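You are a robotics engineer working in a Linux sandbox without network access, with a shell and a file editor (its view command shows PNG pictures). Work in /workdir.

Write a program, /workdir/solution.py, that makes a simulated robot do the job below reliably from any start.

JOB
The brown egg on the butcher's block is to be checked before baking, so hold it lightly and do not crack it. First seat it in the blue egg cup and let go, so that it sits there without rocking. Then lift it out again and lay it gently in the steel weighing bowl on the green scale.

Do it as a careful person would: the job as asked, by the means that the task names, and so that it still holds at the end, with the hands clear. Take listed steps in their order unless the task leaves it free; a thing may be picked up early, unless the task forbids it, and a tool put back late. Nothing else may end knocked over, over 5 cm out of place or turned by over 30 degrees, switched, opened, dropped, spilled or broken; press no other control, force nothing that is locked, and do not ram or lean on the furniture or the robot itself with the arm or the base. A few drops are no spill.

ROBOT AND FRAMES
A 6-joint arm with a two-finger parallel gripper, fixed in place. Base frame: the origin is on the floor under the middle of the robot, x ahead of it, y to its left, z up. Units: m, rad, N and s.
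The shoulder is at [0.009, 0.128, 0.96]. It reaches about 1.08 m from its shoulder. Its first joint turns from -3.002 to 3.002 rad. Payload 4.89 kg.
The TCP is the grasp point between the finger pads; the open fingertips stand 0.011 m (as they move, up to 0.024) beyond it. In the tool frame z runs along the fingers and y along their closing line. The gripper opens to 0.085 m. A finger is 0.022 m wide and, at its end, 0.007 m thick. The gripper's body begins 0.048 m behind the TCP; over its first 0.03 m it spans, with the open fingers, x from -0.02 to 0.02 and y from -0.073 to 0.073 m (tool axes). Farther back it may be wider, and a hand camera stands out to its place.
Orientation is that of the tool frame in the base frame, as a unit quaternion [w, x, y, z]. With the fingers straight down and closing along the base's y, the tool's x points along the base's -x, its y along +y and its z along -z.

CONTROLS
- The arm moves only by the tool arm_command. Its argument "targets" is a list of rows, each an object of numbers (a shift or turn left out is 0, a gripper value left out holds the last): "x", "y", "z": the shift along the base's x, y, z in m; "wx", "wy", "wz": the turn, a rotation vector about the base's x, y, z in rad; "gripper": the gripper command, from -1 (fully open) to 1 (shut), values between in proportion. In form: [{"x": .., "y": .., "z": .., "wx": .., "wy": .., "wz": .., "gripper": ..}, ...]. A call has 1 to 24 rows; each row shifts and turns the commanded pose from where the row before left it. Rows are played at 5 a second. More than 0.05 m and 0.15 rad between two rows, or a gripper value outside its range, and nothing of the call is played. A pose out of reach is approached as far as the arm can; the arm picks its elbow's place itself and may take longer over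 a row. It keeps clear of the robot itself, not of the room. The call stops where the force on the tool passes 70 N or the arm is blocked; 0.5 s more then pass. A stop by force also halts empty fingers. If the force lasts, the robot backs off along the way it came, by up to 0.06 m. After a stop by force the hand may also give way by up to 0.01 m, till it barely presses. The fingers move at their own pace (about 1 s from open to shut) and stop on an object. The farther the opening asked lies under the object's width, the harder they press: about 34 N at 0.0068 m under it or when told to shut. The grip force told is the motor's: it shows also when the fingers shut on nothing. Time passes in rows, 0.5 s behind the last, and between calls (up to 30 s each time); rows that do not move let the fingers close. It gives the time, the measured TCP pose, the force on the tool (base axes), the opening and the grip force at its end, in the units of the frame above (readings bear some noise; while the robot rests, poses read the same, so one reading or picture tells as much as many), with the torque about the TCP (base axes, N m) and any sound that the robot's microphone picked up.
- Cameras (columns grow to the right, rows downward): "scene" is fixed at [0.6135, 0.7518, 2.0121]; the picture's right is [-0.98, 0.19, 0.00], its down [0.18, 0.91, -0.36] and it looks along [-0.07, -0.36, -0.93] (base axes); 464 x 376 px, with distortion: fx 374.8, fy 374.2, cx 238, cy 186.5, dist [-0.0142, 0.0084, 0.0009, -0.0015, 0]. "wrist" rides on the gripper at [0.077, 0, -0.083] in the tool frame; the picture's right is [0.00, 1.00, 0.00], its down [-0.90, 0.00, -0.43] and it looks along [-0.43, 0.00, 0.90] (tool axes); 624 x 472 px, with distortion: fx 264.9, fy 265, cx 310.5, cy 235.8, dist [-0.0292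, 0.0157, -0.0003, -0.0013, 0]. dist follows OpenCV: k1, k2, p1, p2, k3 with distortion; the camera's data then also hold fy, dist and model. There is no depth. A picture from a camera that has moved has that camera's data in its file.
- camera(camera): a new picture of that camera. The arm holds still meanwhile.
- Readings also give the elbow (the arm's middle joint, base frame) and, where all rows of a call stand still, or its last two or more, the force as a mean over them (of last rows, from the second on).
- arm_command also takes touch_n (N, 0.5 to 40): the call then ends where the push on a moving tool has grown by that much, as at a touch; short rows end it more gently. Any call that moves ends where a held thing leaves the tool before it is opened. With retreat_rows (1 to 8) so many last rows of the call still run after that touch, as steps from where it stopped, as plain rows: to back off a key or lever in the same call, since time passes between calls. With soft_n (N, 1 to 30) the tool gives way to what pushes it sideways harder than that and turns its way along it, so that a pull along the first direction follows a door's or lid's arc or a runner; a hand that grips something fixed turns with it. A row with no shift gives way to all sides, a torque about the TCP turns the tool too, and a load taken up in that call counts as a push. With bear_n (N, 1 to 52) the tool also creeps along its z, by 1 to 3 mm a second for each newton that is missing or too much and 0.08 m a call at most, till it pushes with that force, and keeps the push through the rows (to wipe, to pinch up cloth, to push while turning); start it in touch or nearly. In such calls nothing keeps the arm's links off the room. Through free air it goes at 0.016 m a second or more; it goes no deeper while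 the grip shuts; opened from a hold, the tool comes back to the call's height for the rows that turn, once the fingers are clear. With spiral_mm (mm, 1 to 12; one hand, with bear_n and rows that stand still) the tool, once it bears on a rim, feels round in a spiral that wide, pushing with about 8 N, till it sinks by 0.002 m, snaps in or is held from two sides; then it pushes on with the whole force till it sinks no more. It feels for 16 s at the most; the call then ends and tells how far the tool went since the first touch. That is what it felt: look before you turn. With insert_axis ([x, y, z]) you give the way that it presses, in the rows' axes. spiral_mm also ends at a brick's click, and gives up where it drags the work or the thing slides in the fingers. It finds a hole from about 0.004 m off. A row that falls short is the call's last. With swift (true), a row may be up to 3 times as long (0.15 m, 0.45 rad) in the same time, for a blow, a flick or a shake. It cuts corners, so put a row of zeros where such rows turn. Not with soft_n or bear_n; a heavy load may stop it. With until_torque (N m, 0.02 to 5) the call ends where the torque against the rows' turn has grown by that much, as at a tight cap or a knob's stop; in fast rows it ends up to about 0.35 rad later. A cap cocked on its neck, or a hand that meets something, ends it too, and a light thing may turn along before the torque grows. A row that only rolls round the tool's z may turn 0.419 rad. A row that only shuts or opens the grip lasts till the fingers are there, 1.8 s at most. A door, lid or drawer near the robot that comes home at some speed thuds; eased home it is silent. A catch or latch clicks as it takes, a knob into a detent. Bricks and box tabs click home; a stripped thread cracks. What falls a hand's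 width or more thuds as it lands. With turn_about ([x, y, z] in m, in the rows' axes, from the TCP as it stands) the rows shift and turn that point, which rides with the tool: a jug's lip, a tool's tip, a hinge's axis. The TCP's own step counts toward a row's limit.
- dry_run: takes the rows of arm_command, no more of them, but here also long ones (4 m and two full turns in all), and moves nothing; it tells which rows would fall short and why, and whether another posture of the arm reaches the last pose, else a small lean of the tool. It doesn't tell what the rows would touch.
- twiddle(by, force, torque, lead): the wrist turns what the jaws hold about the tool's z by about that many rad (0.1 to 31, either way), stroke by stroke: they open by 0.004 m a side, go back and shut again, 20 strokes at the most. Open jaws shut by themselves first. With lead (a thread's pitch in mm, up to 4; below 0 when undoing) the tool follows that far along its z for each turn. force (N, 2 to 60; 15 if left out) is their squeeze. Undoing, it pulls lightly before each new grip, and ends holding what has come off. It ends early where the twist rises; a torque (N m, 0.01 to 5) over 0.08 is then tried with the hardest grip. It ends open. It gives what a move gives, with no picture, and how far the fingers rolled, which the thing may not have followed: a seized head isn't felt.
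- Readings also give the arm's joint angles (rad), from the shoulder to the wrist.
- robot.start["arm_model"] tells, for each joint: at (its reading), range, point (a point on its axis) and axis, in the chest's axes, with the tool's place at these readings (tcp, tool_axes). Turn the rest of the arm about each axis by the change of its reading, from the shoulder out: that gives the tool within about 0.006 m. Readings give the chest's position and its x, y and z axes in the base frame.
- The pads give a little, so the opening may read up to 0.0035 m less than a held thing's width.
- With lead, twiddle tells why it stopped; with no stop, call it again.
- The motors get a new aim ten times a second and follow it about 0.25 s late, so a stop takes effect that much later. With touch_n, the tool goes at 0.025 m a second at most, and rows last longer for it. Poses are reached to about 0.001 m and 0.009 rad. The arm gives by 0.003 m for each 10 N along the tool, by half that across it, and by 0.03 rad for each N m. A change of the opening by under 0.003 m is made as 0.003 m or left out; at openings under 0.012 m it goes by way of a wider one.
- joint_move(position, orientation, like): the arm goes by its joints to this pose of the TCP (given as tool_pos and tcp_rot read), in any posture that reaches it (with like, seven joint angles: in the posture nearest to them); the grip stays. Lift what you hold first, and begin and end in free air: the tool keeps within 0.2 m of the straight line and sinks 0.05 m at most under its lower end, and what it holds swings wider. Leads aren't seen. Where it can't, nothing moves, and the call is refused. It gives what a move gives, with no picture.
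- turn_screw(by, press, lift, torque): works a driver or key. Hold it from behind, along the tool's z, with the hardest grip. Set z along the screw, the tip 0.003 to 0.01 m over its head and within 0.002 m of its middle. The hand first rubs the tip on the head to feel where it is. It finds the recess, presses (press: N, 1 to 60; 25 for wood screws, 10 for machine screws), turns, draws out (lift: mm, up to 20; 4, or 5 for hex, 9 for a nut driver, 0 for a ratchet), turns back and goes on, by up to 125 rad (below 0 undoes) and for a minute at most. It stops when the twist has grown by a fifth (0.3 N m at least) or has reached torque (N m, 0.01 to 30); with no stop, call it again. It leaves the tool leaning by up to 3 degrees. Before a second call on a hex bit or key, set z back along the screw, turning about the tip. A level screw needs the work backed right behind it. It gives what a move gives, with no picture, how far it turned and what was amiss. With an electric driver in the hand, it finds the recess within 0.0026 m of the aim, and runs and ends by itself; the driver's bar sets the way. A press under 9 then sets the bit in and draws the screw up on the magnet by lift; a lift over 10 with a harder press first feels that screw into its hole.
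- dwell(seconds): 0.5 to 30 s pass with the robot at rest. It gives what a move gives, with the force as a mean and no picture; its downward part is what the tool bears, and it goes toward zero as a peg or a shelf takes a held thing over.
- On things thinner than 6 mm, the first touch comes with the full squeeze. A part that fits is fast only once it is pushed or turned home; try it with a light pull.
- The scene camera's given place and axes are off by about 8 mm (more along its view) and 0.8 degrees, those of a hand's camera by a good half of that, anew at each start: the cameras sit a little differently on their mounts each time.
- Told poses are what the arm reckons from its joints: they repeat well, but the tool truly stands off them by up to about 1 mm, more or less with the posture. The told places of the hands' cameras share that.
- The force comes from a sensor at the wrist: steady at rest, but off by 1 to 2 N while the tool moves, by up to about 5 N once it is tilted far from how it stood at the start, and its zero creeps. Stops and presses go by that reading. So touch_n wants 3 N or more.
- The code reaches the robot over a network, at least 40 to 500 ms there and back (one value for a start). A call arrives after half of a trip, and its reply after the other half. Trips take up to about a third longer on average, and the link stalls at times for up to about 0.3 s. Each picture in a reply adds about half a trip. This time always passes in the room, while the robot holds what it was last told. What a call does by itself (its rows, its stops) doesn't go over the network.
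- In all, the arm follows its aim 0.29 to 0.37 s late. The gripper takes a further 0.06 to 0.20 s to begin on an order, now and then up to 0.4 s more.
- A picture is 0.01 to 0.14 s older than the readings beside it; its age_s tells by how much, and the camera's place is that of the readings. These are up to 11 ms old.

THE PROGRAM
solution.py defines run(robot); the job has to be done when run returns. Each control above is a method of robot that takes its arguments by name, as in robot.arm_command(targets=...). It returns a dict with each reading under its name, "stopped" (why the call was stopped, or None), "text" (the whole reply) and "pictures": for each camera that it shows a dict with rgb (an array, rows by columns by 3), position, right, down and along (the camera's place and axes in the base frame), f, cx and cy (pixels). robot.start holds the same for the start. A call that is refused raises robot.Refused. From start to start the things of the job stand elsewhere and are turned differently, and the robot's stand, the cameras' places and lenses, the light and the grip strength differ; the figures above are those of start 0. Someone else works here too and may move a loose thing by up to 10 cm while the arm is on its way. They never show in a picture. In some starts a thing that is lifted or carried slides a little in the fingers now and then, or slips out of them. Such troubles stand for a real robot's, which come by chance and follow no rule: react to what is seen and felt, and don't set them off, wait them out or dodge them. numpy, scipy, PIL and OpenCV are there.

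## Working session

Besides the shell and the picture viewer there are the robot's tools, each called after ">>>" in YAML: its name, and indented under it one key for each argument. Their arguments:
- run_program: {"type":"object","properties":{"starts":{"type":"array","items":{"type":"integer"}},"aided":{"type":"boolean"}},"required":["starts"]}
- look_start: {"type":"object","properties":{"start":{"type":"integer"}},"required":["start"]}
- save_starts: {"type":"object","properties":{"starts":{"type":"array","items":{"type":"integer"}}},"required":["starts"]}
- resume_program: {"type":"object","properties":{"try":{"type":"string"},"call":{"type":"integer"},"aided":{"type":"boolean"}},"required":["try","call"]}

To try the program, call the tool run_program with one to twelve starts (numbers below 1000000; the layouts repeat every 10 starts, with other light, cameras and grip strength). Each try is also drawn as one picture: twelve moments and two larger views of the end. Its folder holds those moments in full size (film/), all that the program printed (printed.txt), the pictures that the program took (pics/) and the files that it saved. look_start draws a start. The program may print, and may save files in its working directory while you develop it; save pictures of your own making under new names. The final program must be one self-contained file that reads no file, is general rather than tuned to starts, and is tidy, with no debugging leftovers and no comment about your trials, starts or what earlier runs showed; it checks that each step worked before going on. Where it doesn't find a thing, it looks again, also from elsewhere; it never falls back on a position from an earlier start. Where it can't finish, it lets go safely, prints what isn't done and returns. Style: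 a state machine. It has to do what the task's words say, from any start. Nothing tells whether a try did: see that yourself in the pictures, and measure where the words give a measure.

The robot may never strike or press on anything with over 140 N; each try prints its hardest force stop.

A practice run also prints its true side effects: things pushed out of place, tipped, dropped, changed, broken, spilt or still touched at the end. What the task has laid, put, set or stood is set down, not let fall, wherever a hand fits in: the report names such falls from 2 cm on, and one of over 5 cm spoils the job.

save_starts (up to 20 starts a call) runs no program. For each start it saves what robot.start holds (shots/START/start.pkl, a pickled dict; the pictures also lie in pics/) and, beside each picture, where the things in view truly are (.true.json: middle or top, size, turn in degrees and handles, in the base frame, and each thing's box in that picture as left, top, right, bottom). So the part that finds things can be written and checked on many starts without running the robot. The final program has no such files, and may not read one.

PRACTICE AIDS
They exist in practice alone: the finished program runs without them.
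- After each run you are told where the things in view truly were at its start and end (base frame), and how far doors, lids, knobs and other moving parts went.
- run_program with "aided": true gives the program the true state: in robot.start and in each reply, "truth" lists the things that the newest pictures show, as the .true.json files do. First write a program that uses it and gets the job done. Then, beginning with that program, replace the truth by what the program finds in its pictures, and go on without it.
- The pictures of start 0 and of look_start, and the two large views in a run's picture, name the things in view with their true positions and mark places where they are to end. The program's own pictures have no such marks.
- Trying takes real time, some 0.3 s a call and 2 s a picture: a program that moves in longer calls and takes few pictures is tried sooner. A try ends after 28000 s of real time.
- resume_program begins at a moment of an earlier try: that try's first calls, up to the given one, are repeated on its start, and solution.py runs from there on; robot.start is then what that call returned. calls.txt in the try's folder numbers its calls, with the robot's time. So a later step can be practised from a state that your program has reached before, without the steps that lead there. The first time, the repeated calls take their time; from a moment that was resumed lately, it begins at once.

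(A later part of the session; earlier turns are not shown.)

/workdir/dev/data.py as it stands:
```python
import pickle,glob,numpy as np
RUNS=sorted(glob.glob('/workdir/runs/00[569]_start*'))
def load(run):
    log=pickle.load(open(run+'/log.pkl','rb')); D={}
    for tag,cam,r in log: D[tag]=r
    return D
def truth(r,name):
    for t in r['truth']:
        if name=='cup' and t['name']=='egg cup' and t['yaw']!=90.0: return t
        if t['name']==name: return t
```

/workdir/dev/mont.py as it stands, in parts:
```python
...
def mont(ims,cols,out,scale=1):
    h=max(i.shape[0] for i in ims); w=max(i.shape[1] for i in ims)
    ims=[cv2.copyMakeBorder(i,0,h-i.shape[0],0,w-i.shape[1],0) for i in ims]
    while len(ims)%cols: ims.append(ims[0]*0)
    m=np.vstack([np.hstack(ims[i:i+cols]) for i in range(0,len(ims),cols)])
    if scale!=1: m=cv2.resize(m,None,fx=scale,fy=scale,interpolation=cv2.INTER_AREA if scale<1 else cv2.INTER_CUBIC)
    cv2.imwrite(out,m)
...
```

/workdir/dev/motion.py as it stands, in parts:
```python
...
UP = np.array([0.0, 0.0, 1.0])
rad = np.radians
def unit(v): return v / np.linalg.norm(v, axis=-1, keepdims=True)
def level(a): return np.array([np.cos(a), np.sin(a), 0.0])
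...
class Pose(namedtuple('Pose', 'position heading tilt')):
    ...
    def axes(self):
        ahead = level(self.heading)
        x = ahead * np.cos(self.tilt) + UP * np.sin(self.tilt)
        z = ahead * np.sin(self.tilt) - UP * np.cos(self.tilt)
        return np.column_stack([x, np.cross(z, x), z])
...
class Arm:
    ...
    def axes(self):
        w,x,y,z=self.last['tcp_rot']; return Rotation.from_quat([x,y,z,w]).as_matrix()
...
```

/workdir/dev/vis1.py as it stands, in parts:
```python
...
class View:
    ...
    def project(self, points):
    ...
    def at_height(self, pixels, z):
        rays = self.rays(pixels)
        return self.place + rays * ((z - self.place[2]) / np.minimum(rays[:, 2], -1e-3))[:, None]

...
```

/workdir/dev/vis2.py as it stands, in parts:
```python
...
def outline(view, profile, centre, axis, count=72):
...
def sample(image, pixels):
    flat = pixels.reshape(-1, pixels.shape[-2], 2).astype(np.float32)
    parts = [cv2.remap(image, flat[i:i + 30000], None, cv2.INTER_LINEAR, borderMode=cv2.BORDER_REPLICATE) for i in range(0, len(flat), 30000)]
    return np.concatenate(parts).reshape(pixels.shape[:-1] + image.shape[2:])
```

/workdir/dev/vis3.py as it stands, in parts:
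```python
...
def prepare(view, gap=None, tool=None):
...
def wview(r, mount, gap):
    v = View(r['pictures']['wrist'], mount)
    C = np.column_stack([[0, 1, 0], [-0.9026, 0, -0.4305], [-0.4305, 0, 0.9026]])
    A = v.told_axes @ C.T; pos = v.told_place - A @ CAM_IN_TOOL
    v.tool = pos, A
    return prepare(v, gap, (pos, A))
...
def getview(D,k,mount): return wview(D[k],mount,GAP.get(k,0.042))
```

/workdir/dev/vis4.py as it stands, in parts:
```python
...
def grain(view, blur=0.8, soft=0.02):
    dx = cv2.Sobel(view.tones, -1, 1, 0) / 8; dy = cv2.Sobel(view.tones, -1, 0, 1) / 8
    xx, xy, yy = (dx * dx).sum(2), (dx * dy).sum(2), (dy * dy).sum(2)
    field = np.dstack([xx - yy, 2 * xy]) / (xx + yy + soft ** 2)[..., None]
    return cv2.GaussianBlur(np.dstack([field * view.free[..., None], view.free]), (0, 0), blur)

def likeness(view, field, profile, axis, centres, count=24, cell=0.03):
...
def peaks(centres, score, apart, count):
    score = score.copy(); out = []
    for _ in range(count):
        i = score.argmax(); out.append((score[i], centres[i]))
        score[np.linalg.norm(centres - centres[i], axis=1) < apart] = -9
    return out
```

```bash
cd /workdir/dev; cat > t_bowl.py <<'E'
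from data import *; from vis4 import *; import time
np.set_printoptions(precision=1,suppress=True,floatmode='fixed',sign=' ')
rng=np.random.default_rng(1)
for r in RUNS:
    D=load(r); t0=time.time()
    x=pickle.load(open('cal.pkl','rb'))[r]
    v=prepare(View(D['start']['pictures']['scene']))
    h,w=v.rgb.shape[:2]; px=np.stack(np.meshgrid(np.arange(0,w,2.),np.arange(0,h,2.)),-1).reshape(-1,2)
    g=np.concatenate([v.at_height(px,x[6]+z) for z in np.arange(.04,.45,.02)])
    sc,seen=likeness(v,grain(v,1.2),BOWL,UP,g,48,0.04)
    t=np.array(truth(D['start'],'scale bowl')['top']); t[2]=1.208; s=r[-11:]
    P=peaks(g,sc,.15,3)
    for val,c in P: s+=f' | {val:.2f} {(c-t)*1000}'
    f=fit([v],BOWL,P[0][1],UP,np.diag([.005,.005,.015])); s+=f'\n     scene {(f.centre-t)*1000} {f.share:.2f}'
    for ks in(['b0'],['b1'],['b0','b1'],['w0'],['w3']):
        V=[getview(D,k,x[:6]) for k in ks]
        g=f.centre+np.stack(np.meshgrid(*[np.arange(-.04,.041,.003)]*3),-1).reshape(-1,3)
        sc=sum(likeness(u,grain(u,1.5),BOWL,UP,g,48,0.006)[0] for u in V) if len(ks)==2 else None
        c=g[sc.argmax()] if len(ks)==2 else t+rng.uniform(-.005,.005,3)
        f2=fit(V,BOWL,c,UP,np.diag([.004,.004,.004])); s+=f' | {(f2.centre-t)*1000} {f2.share:.2f}'
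    print(s,round(time.time()-t0,1))
E
python3 t_bowl.py
```

```text
005_start20 | 0.70 [ 2.3 -5.2 -6.4] | 0.60 [-111.9   49.4 -146.4] | 0.40 [ 235.7  278.0 -186.4]
     scene [ 6.4 -5.3 -4.5] 0.86 | [ 0.3  1.5 -0.2] 0.96 | [-0.2  1.2  0.7] 0.96 | [ 0.0  1.2  0.3] 0.95 | [-0.2  1.3  0.3] 0.91 | [-0.3  0.6 -0.3] 0.90 3.8
005_start25 | 0.66 [ 8.1 -7.2 -9.9] | 0.42 [-225.9 -395.5 -209.9] | 0.41 [ -24.0  -17.0 -209.9]
     scene [ 7.0 -7.6  1.9] 0.91 | [ 0.1 -0.3 -2.0] 0.95 | [-0.0 -0.9 -1.8] 0.98 | [ 0.1 -0.8 -1.8] 0.97 | [ 0.3 -0.5 -2.1] 0.96 | [ 0.4  0.2 -3.1] 0.82 2.7
005_start26 | 0.68 [-13.5 -10.2  11.1] | 0.35 [  42.2 -243.2  -48.9] | 0.35 [  37.1 -266.3 -248.9]
     scene [-14.6  -7.9   2.6] 0.94 | [ 0.1  0.6 -1.2] 0.97 | [ 0.3 -0.1 -1.0] 1.00 | [ 0.2  0.1 -1.0] 0.99 | [ 0.4 -0.3 -1.2] 0.99 | [ 0.5  0.1 -2.0] 0.94 2.6
006_start21 | 0.82 [-6.4  7.4 -8.7] | 0.37 [ -98.0   46.6 -168.7] | 0.37 [  55.0 -247.3 -248.7]
     scene [ -7.3   7.2 -12.4] 1.00 | [ 0.7 -1.8 -1.1] 0.99 | [ 0.6 -2.7 -0.3] 0.93 | [ 0.7 -2.5 -0.6] 0.93 | [ 0.5 -3.0 -0.5] 0.93 | [ 0.6 -4.5 -0.9] 1.00 2.7
006_start22 | 0.64 [-4.5 -3.9 12.4] | 0.48 [-697.7  137.7 -247.6] | 0.45 [-399.9  -71.1   72.4]
     scene [-5.4  3.5  1.5] 0.94 | [-1.6  0.7  0.4] 0.96 | [-1.5  0.3  1.1] 0.92 | [-1.5  0.4  0.8] 0.94 | [-1.0 -0.0  1.0] 0.90 | [-1.3 -1.2  0.4] 0.84 2.8
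006_start23 | 0.67 [-10.6  11.6  -7.7] | 0.40 [ -87.4   99.7 -187.7] | 0.34 [  44.5 -242.3  -67.7]
     scene [-9.4 10.3 -4.9] 0.99 | [-2.6 -0.5  0.2] 0.98 | [-2.1 -0.5  0.0] 0.95 | [-2.4 -0.5  0.1] 0.99 | [-2.6 -1.1  0.5] 0.99 | [-2.0 -2.4 -0.8] 0.93 2.5
006_start24 | 0.75 [  2.5   0.9 -27.8] | 0.43 [ -88.4   44.2 -187.8] | 0.39 [-425.4 -332.3   12.2]
     scene [  2.1   0.2 -27.0] 0.97 | [-0.9 -3.1  1.7] 0.88 | [-2.2 -2.3  1.9] 0.98 | [-1.5 -0.7  1.0] 0.95 | [-0.9 -1.1  0.5] 0.86 | [-2.0 -2.6 -0.2] 0.86 2.6
006_start27 | 0.64 [-9.0 10.7 13.1] | 0.51 [ -86.5   57.0 -146.9] | 0.42 [ 274.4  296.0 -226.9]
     scene [-12.2  12.7   7.1] 0.99 | [ 0.3 -0.8  1.8] 0.99 | [ 0.5 -0.4  1.4] 0.99 | [ 0.4 -0.5  1.5] 0.99 | [ 0.3 -0.9  1.0] 0.97 | [-0.1 -3.0  0.4] 1.00 2.8
006_start28 | 0.73 [13.9  4.8 -9.5] | 0.38 [ -71.3   26.7 -169.5] | 0.36 [-492.2 -390.4 -169.5]
     scene [ 10.3   5.7 -14.2] 0.92 | [-0.4  0.8 -1.3] 0.94 | [ 0.3  0.7 -1.4] 0.92 | [ 0.0  0.7 -1.3] 0.95 | [ 0.2  0.5 -1.6] 0.94 | [ 0.7 -0.5 -3.4] 0.83 2.9
006_start29 | 0.58 [-17.5   9.6 -10.2] | 0.45 [-104.5   54.7 -130.2] | 0.38 [  15.0 -217.5  -90.2]
     scene [-8.4  3.4  5.3] 0.97 | [-1.1 -1.7 -3.0] 0.99 | [-0.8 -2.0 -3.0] 1.00 | [-1.0 -1.9 -2.9] 0.99 | [-1.3 -2.2 -3.2] 0.97 | [-1.4 -3.9 -4.2] 0.95 2.7
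006_start30 | 0.61 [-4.2 13.7 -8.1] | 0.53 [ -75.4   64.9 -168.1] | 0.49 [ -327.2 -1122.9  -148.1]
     scene [ 0.7  8.9 -1.6] 0.94 | [-1.0  1.4  1.0] 0.95 | [-0.9  1.6  0.1] 0.92 | [-1.0  1.6  0.4] 0.93 | [-1.2  1.0  0.2] 0.91 | [-0.7 -0.1 -1.5] 0.97 3.2
006_start35 | 0.72 [ -5.5 -14.0  13.6] | 0.47 [-204.2 -406.8 -146.4] | 0.41 [ -45.2    3.5 -146.4]
     scene [-7.5 -9.2  4.9] 0.99 | [-0.1 -4.8  1.9] 0.94 | [-0.1 -1.3  1.2] 0.96 | [-0.4 -1.4  1.0] 0.97 | [-0.1 -1.6  0.8] 1.00 | [-0.9 -3.5 -0.1] 0.98 2.7
006_start36 | 0.68 [-2.6  5.7 -8.4] | 0.42 [ -76.7   78.0 -168.4] | 0.35 [  73.9 -243.5   -8.4]
     scene [-0.4  2.1  4.7] 1.00 | [-2.0  1.1 -0.1] 0.97 | [-1.7  1.3 -0.2] 0.97 | [-1.9  1.3 -0.1] 0.99 | [-1.8  0.9 -0.3] 1.00 | [-2.3 -0.1 -1.0] 0.97 2.6
009_start25 | 0.66 [ 8.1 -7.2 -9.9] | 0.42 [-225.9 -395.5 -209.9] | 0.41 [ -24.0  -17.0 -209.9]
     scene [ 7.0 -7.7  1.9] 0.90 | [ 0.6 -3.3 -1.0] 0.93 | [ 0.1 -0.8 -1.8] 1.00 | [ 0.1 -0.7 -1.8] 0.99 | [ 0.1 -0.4 -2.0] 0.93 | [ 0.4 -0.2 -2.9] 0.93 2.8
009_start26 | 0.68 [-13.6 -10.2  10.9] | 0.35 [  42.2 -243.1  -49.1] | 0.35 [  37.0 -266.3 -249.1]
     scene [-14.7  -7.9   2.6] 0.94 | [ 0.2  0.7 -1.4] 1.00 | [ 0.2 -0.2 -1.1] 0.99 | [ 0.2  0.1 -1.2] 0.99 | [ 0.4 -0.2 -1.8] 1.00 | [ 1.0  0.9 -2.9] 0.96 2.5
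009_start27 | 0.64 [-9.0 10.7 13.1] | 0.51 [ -86.5   57.0 -146.9] | 0.42 [ 274.4  296.0 -226.9]
     scene [-12.2  12.7   7.0] 0.99 | [ 0.2 -0.7  1.6] 0.97 | [ 0.4 -0.5  1.5] 0.99 | [ 0.3 -0.6  1.6] 0.99 | [ 0.3 -0.9  1.3] 0.99 | [ 0.9  0.2 -0.1] 0.98 2.5
009_start41 | 0.72 [-3.9  2.1 -8.2] | 0.46 [-615.5 -573.2 -248.2] | 0.45 [ -49.9   48.9 -208.2]
     scene [-3.0  0.9  1.3] 0.98 | [ 0.3  0.7 -0.3] 0.97 | [ 0.6  0.6 -0.1] 1.00 | [ 0.5  0.5 -0.0] 0.99 | [ 0.4  0.4 -0.2] 0.90 | [ 0.9  1.5 -1.5] 0.84 2.7
009_start42 | 0.72 [-1.1  2.0 12.7] | 0.39 [ -56.8   77.6 -107.3] | 0.36 [-333.0 -542.8 -187.3]
     scene [-1.6  2.0 14.7] 0.97 | [ 0.7 -2.6  2.5] 0.94 | [ 0.3  1.5  1.5] 0.98 | [ 0.3  1.4  1.4] 0.97 | [ 0.5  1.0  1.0] 1.00 | [ 1.0  2.0 -0.1] 0.92 2.8
009_start43 | 0.63 [-11.7   3.5  -7.9] | 0.37 [-427.9 -387.0  -27.9] | 0.37 [-104.4   41.4 -187.9]
     scene [-7.3  4.5  1.9] 0.99 | [-1.5 -3.2 -0.7] 0.98 | [-1.6 -4.9  0.5] 0.99 | [-1.7 -4.7  0.2] 0.98 | [-0.9 -3.6 -0.2] 1.00 | [-0.9 -2.9 -1.3] 1.00 2.5
009_start44 | 0.72 [ 9.5 -7.4 32.0] | 0.37 [ -77.2    7.2 -128.0] | 0.34 [-500.8 -550.8 -248.0]
     scene [ 9.3 -7.9 22.7] 0.96 | [ 0.7  0.3 -0.2] 0.95 | [ 0.3 -1.6  1.2] 0.96 | [ 0.9  0.1  0.1] 0.98 | [ 1.1 -0.3 -0.2] 0.96 | [ 1.3  0.5 -1.0] 0.94 2.5
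009_start47 | 0.74 [  4.0  21.9 -10.3] | 0.57 [ -53.2   97.8 -130.3] | 0.42 [-104.7  185.7 -250.3]
     scene [ 5.7 16.7 -6.4] 0.96 | [-0.5  0.6 -2.0] 0.97 | [ 0.0 -1.9 -1.2] 0.98 | [ 0.3  0.1 -1.9] 0.94 | [ 1.0 -0.3 -2.8] 0.94 | [ 0.9  0.7 -3.6] 0.94 2.6
```

```bash
cd /workdir/dev
cat > t_carve.py <<'E'
from data import *; from vis4 import *; from mont import mont; import time
cal=pickle.load(open('cal.pkl','rb')); ims=[]
for r in (RUNS[4],RUNS[9],RUNS[10],RUNS[-2]):
    D=load(r); x=cal[r]; t0=time.time()
    V=[getview(D,k,x[:6]) for k in('s0','s1','s2','c0','e0')]
    cell=.003; o=np.array([.15,-.4])
    g=np.stack(np.meshgrid(np.arange(.15,1.25,cell),np.arange(-.4,.9,cell),x[6]),-1)[:,:,0]
    tops=[];vis=[]
    blur=lambda a,s: cv2.GaussianBlur(a,(0,0),s)
    for v in V:
        px=v.project(g); t=sample(v.tones,px)[...,:2]; tops.append(blur(t,.7)-blur(t,2.5)); vis.append(sample(v.free,px)>.99)
    op=[np.zeros(g.shape[:2],bool) for v in V]
    for i,j in itertools.combinations(range(len(V)),2):
        a,b=tops[i],tops[j]
        n=blur((a*b).sum(2),2.5)/np.sqrt(blur((a*a).sum(2),2.5)*blur((b*b).sum(2),2.5)+1e-10)
        ok=(n>.7)&vis[i]&vis[j]
        op[i]|=ok; op[j]|=ok
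    op=[cv2.medianBlur(m.astype(np.uint8),7)>0 for m in op]
    ims.append(sample(V[2].rgb[:,:,::-1].copy(),V[2].project(g))[::-1])
    for h in(0.01,.06,.13):
        free=np.zeros(g.shape[:2]); p=g+[0,0,h]
        for v,m in zip(V,op):
            if v.place[2]<x[6]+h+.03: continue
            hit=v.place+(p-v.place)*(x[6]-v.place[2])/(x[6]+h-v.place[2])
            free+=cv2.remap(m.astype(np.uint8),((hit[...,:2]-o)/cell).astype(np.float32),None,cv2.INTER_NEAREST)
        im=cv2.cvtColor((np.minimum(free,2)*127).astype(np.uint8),cv2.COLOR_GRAY2BGR)
        for n in('egg','cup'): cv2.circle(im,tuple(((np.array(truth(D['start'],n)['centre'][:2])-o)/cell).astype(int).tolist()),8,(0,0,255))
        ims.append(im[::-1])
    print(time.time()-t0)
mont(ims,4,'/workdir/v/m.png',.85)
E
python3 t_carve.py
```

```text
0.23804187774658203
0.2200925350189209
0.21422266960144043
0.20818185806274414
```

View /workdir/v/m.png

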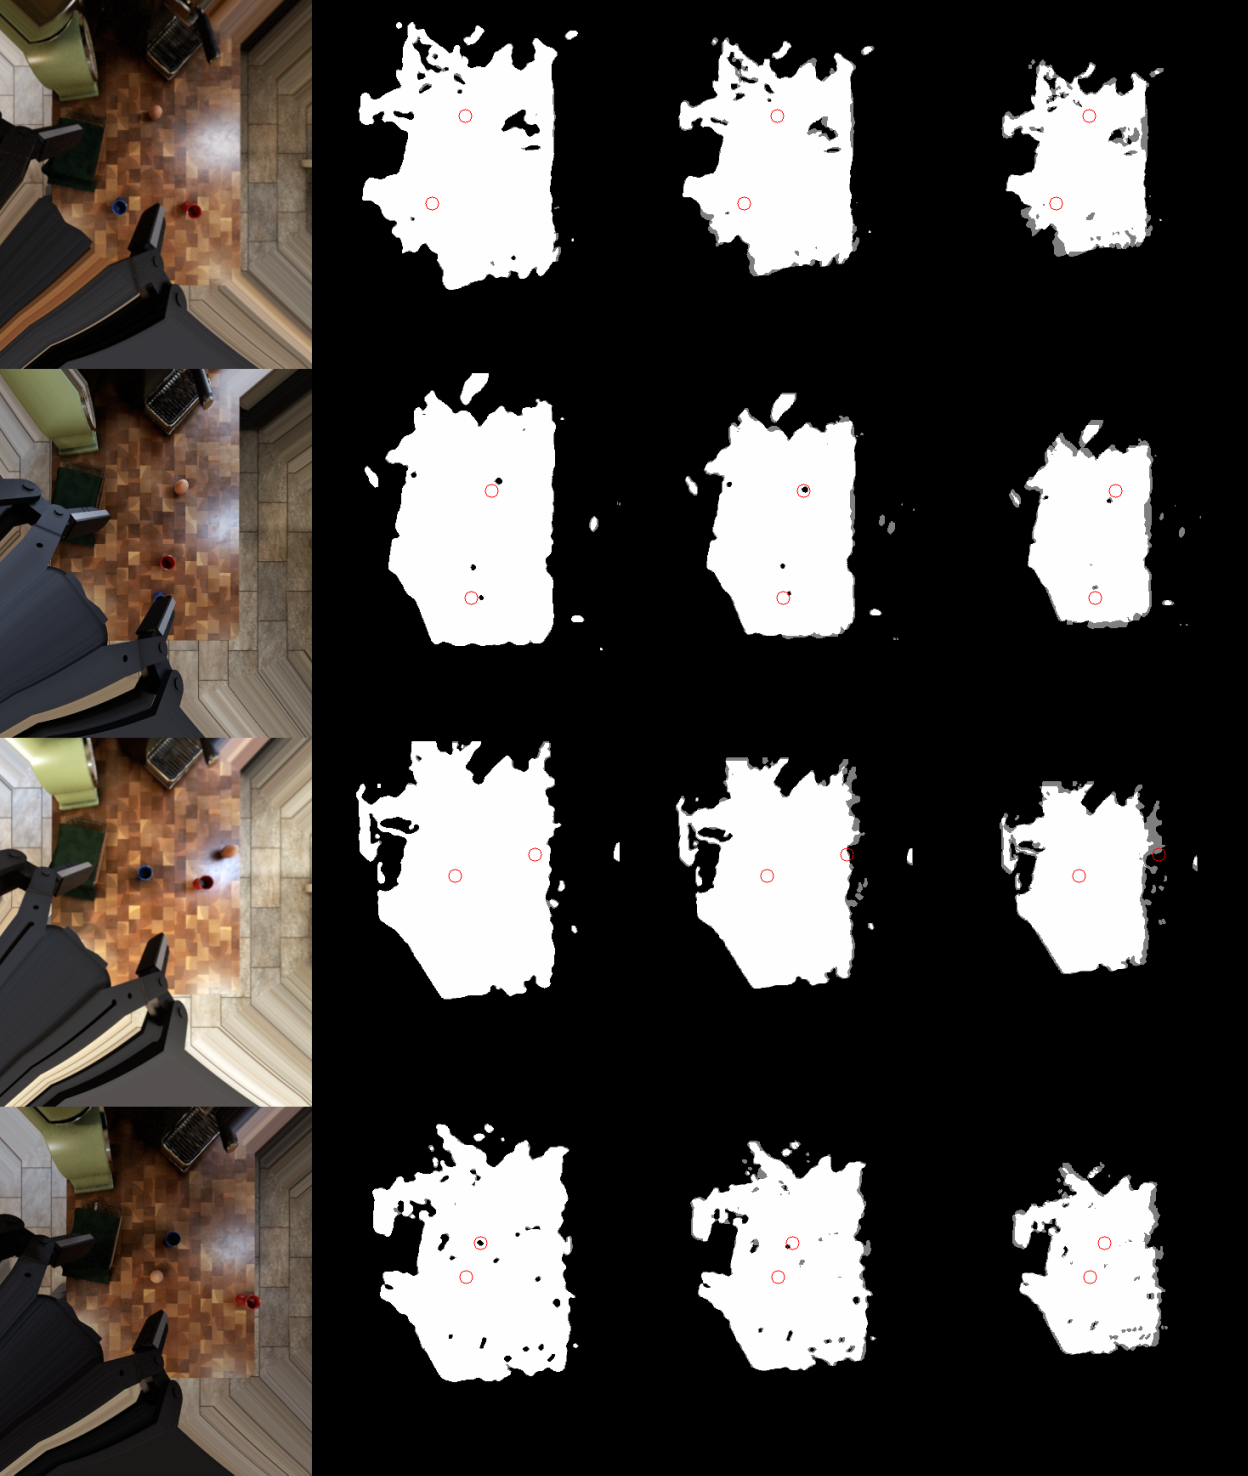

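```bash
cd /workdir/dev; cat > t_cover.py <<'E'
from data import *; from vis4 import *; from mont import mont
from motion import Pose
D=load(RUNS[0]); pic=D['s0']['pictures']['wrist']
C=np.column_stack([[0, 1, 0], [-0.9026, 0, -0.4305], [-0.4305, 0, 0.9026]])
def fake(p):
    R=p.axes@C; return wview({'pictures':{'wrist':dict(pic,position=p.position+p.axes@CAM_IN_TOOL,right=R[:,0],down=R[:,1],along=R[:,2])}},np.zeros(6),.085)
base=np.array([.06,0,.96]); b=.3
def P(r,db,h,head,tilt): return Pose(base+r*level(np.array(b+db))+UP*h,b+db+rad(head),rad(tilt))
poses=[P(.68,0,.33,180,5),P(.66,-.15,.33,105,25),P(.60,-.15,.33,15,40),P(.62,.12,.33,15,38)]
g=np.stack(np.meshgrid(np.arange(.2,1.2,.004),np.arange(-.4,.9,.004),.95),-1)[:,:,0]
ims=[];tot=0
for p in poses:
    v=fake(p); m=(sample(v.free,v.project(g))>.99)&(unit(v.place-g)[...,2]>.6); tot=tot+m; ims.append(m*255)
ims.append(tot*60)
out=[]
for m in ims:
    im=cv2.cvtColor(m.astype(np.uint8),cv2.COLOR_GRAY2BGR)
    cv2.rectangle(im,(int((.5-.2)/.004),int((-.08+.4)/.004)),(int((1.03-.2)/.004),int((.6+.4)/.004)),(0,0,255)); out.append(im[::-1])
mont(out,5,'/workdir/v/m.png')
# colours
cal=pickle.load(open('cal.pkl','rb'))
def inner(v,prof,c):
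    Pp,N=outline(v,prof,c,UP,24); pts=c+(Pp-c)*np.array([.3,.55,.75,.9])[:,None,None]
    px=v.project(pts); ok=sample(v.free,px)>.99
    return sample(v.rgb,px)[ok].astype(float)
E_=[];C_=[]
for r in RUNS:
    D=load(r)
    for k in('s0','s1','s2','c0','e0','e1','e2','h0','h1','k0','k1','k2','k4','w0','w3'):
        v=getview(D,k,cal[r][:6]); t=truth(D[k],'egg')
        if t:
            c=inner(v,EGG,np.array(t['centre']))
            if len(c)>60: m=np.median(c,0); E_.append((m[1]/m[0],m[2]/m[0],m[2]/m[1],m[0],r[-2:]+k))
        if k in('s0','s1','s2','c0','h1','k4'):
            c=np.array(truth(D['start'],'cup')['centre']); c[2]=.968
            c=inner(v,CUP-[0,.048],c)
            if len(c)>60: C_.append((((c[:,2]>1.25*c[:,0]+4)&(c[:,2]>c[:,1]*1.05)).mean().round(2),r[-2:]+k))
for i in range(4):
    s=sorted(E_,key=lambda e:e[i]); print([(round(float(e[i]),2),e[4]) for e in s[:5]+s[-5:]])
print([(float(a),b) for a,b in sorted(C_)[:12]])
E
python3 t_cover.py
```

```text
[(0.17, '25k2'), (0.19, '25k4'), (0.37, '23k2'), (0.39, '23k4'), (0.39, '25w0'), (0.86, '20e1'), (0.86, '26e1'), (0.86, '26h0'), (0.87, '26e1'), (0.87, '26h0')]
[(0.09, '25k2'), (0.1, '25k4'), (0.12, '23k4'), (0.12, '23k2'), (0.15, '25w0'), (0.78, '26e2'), (0.79, '26h0'), (0.79, '26e1'), (0.79, '26e1'), (0.8, '26h0')]
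[(0.3, '23k4'), (0.32, '23k2'), (0.35, '44k4'), (0.36, '21k4'), (0.36, '44k2'), (0.91, '26e1'), (0.91, '26e2'), (0.91, '26e1'), (0.91, '26h0'), (0.95, '26k2')]
[(31.0, '25k4'), (35.0, '25k2'), (47.5, '25w0'), (49.5, '23k2'), (51.5, '23k4'), (235.0, '25e1'), (235.0, '35k0'), (239.0, '25e2'), (239.5, '25e1'), (246.0, '25e2')]
[(0.46, '23s0'), (0.46, '25k4'), (0.48, '44k4'), (0.48, '44s1'), (0.53, '23s2'), (0.53, '24s2'), (0.54, '44s2'), (0.55, '23k4'), (0.55, '24s1'), (0.59, '24k4'), (0.61, '43s0'), (0.64, '36h1')]
```

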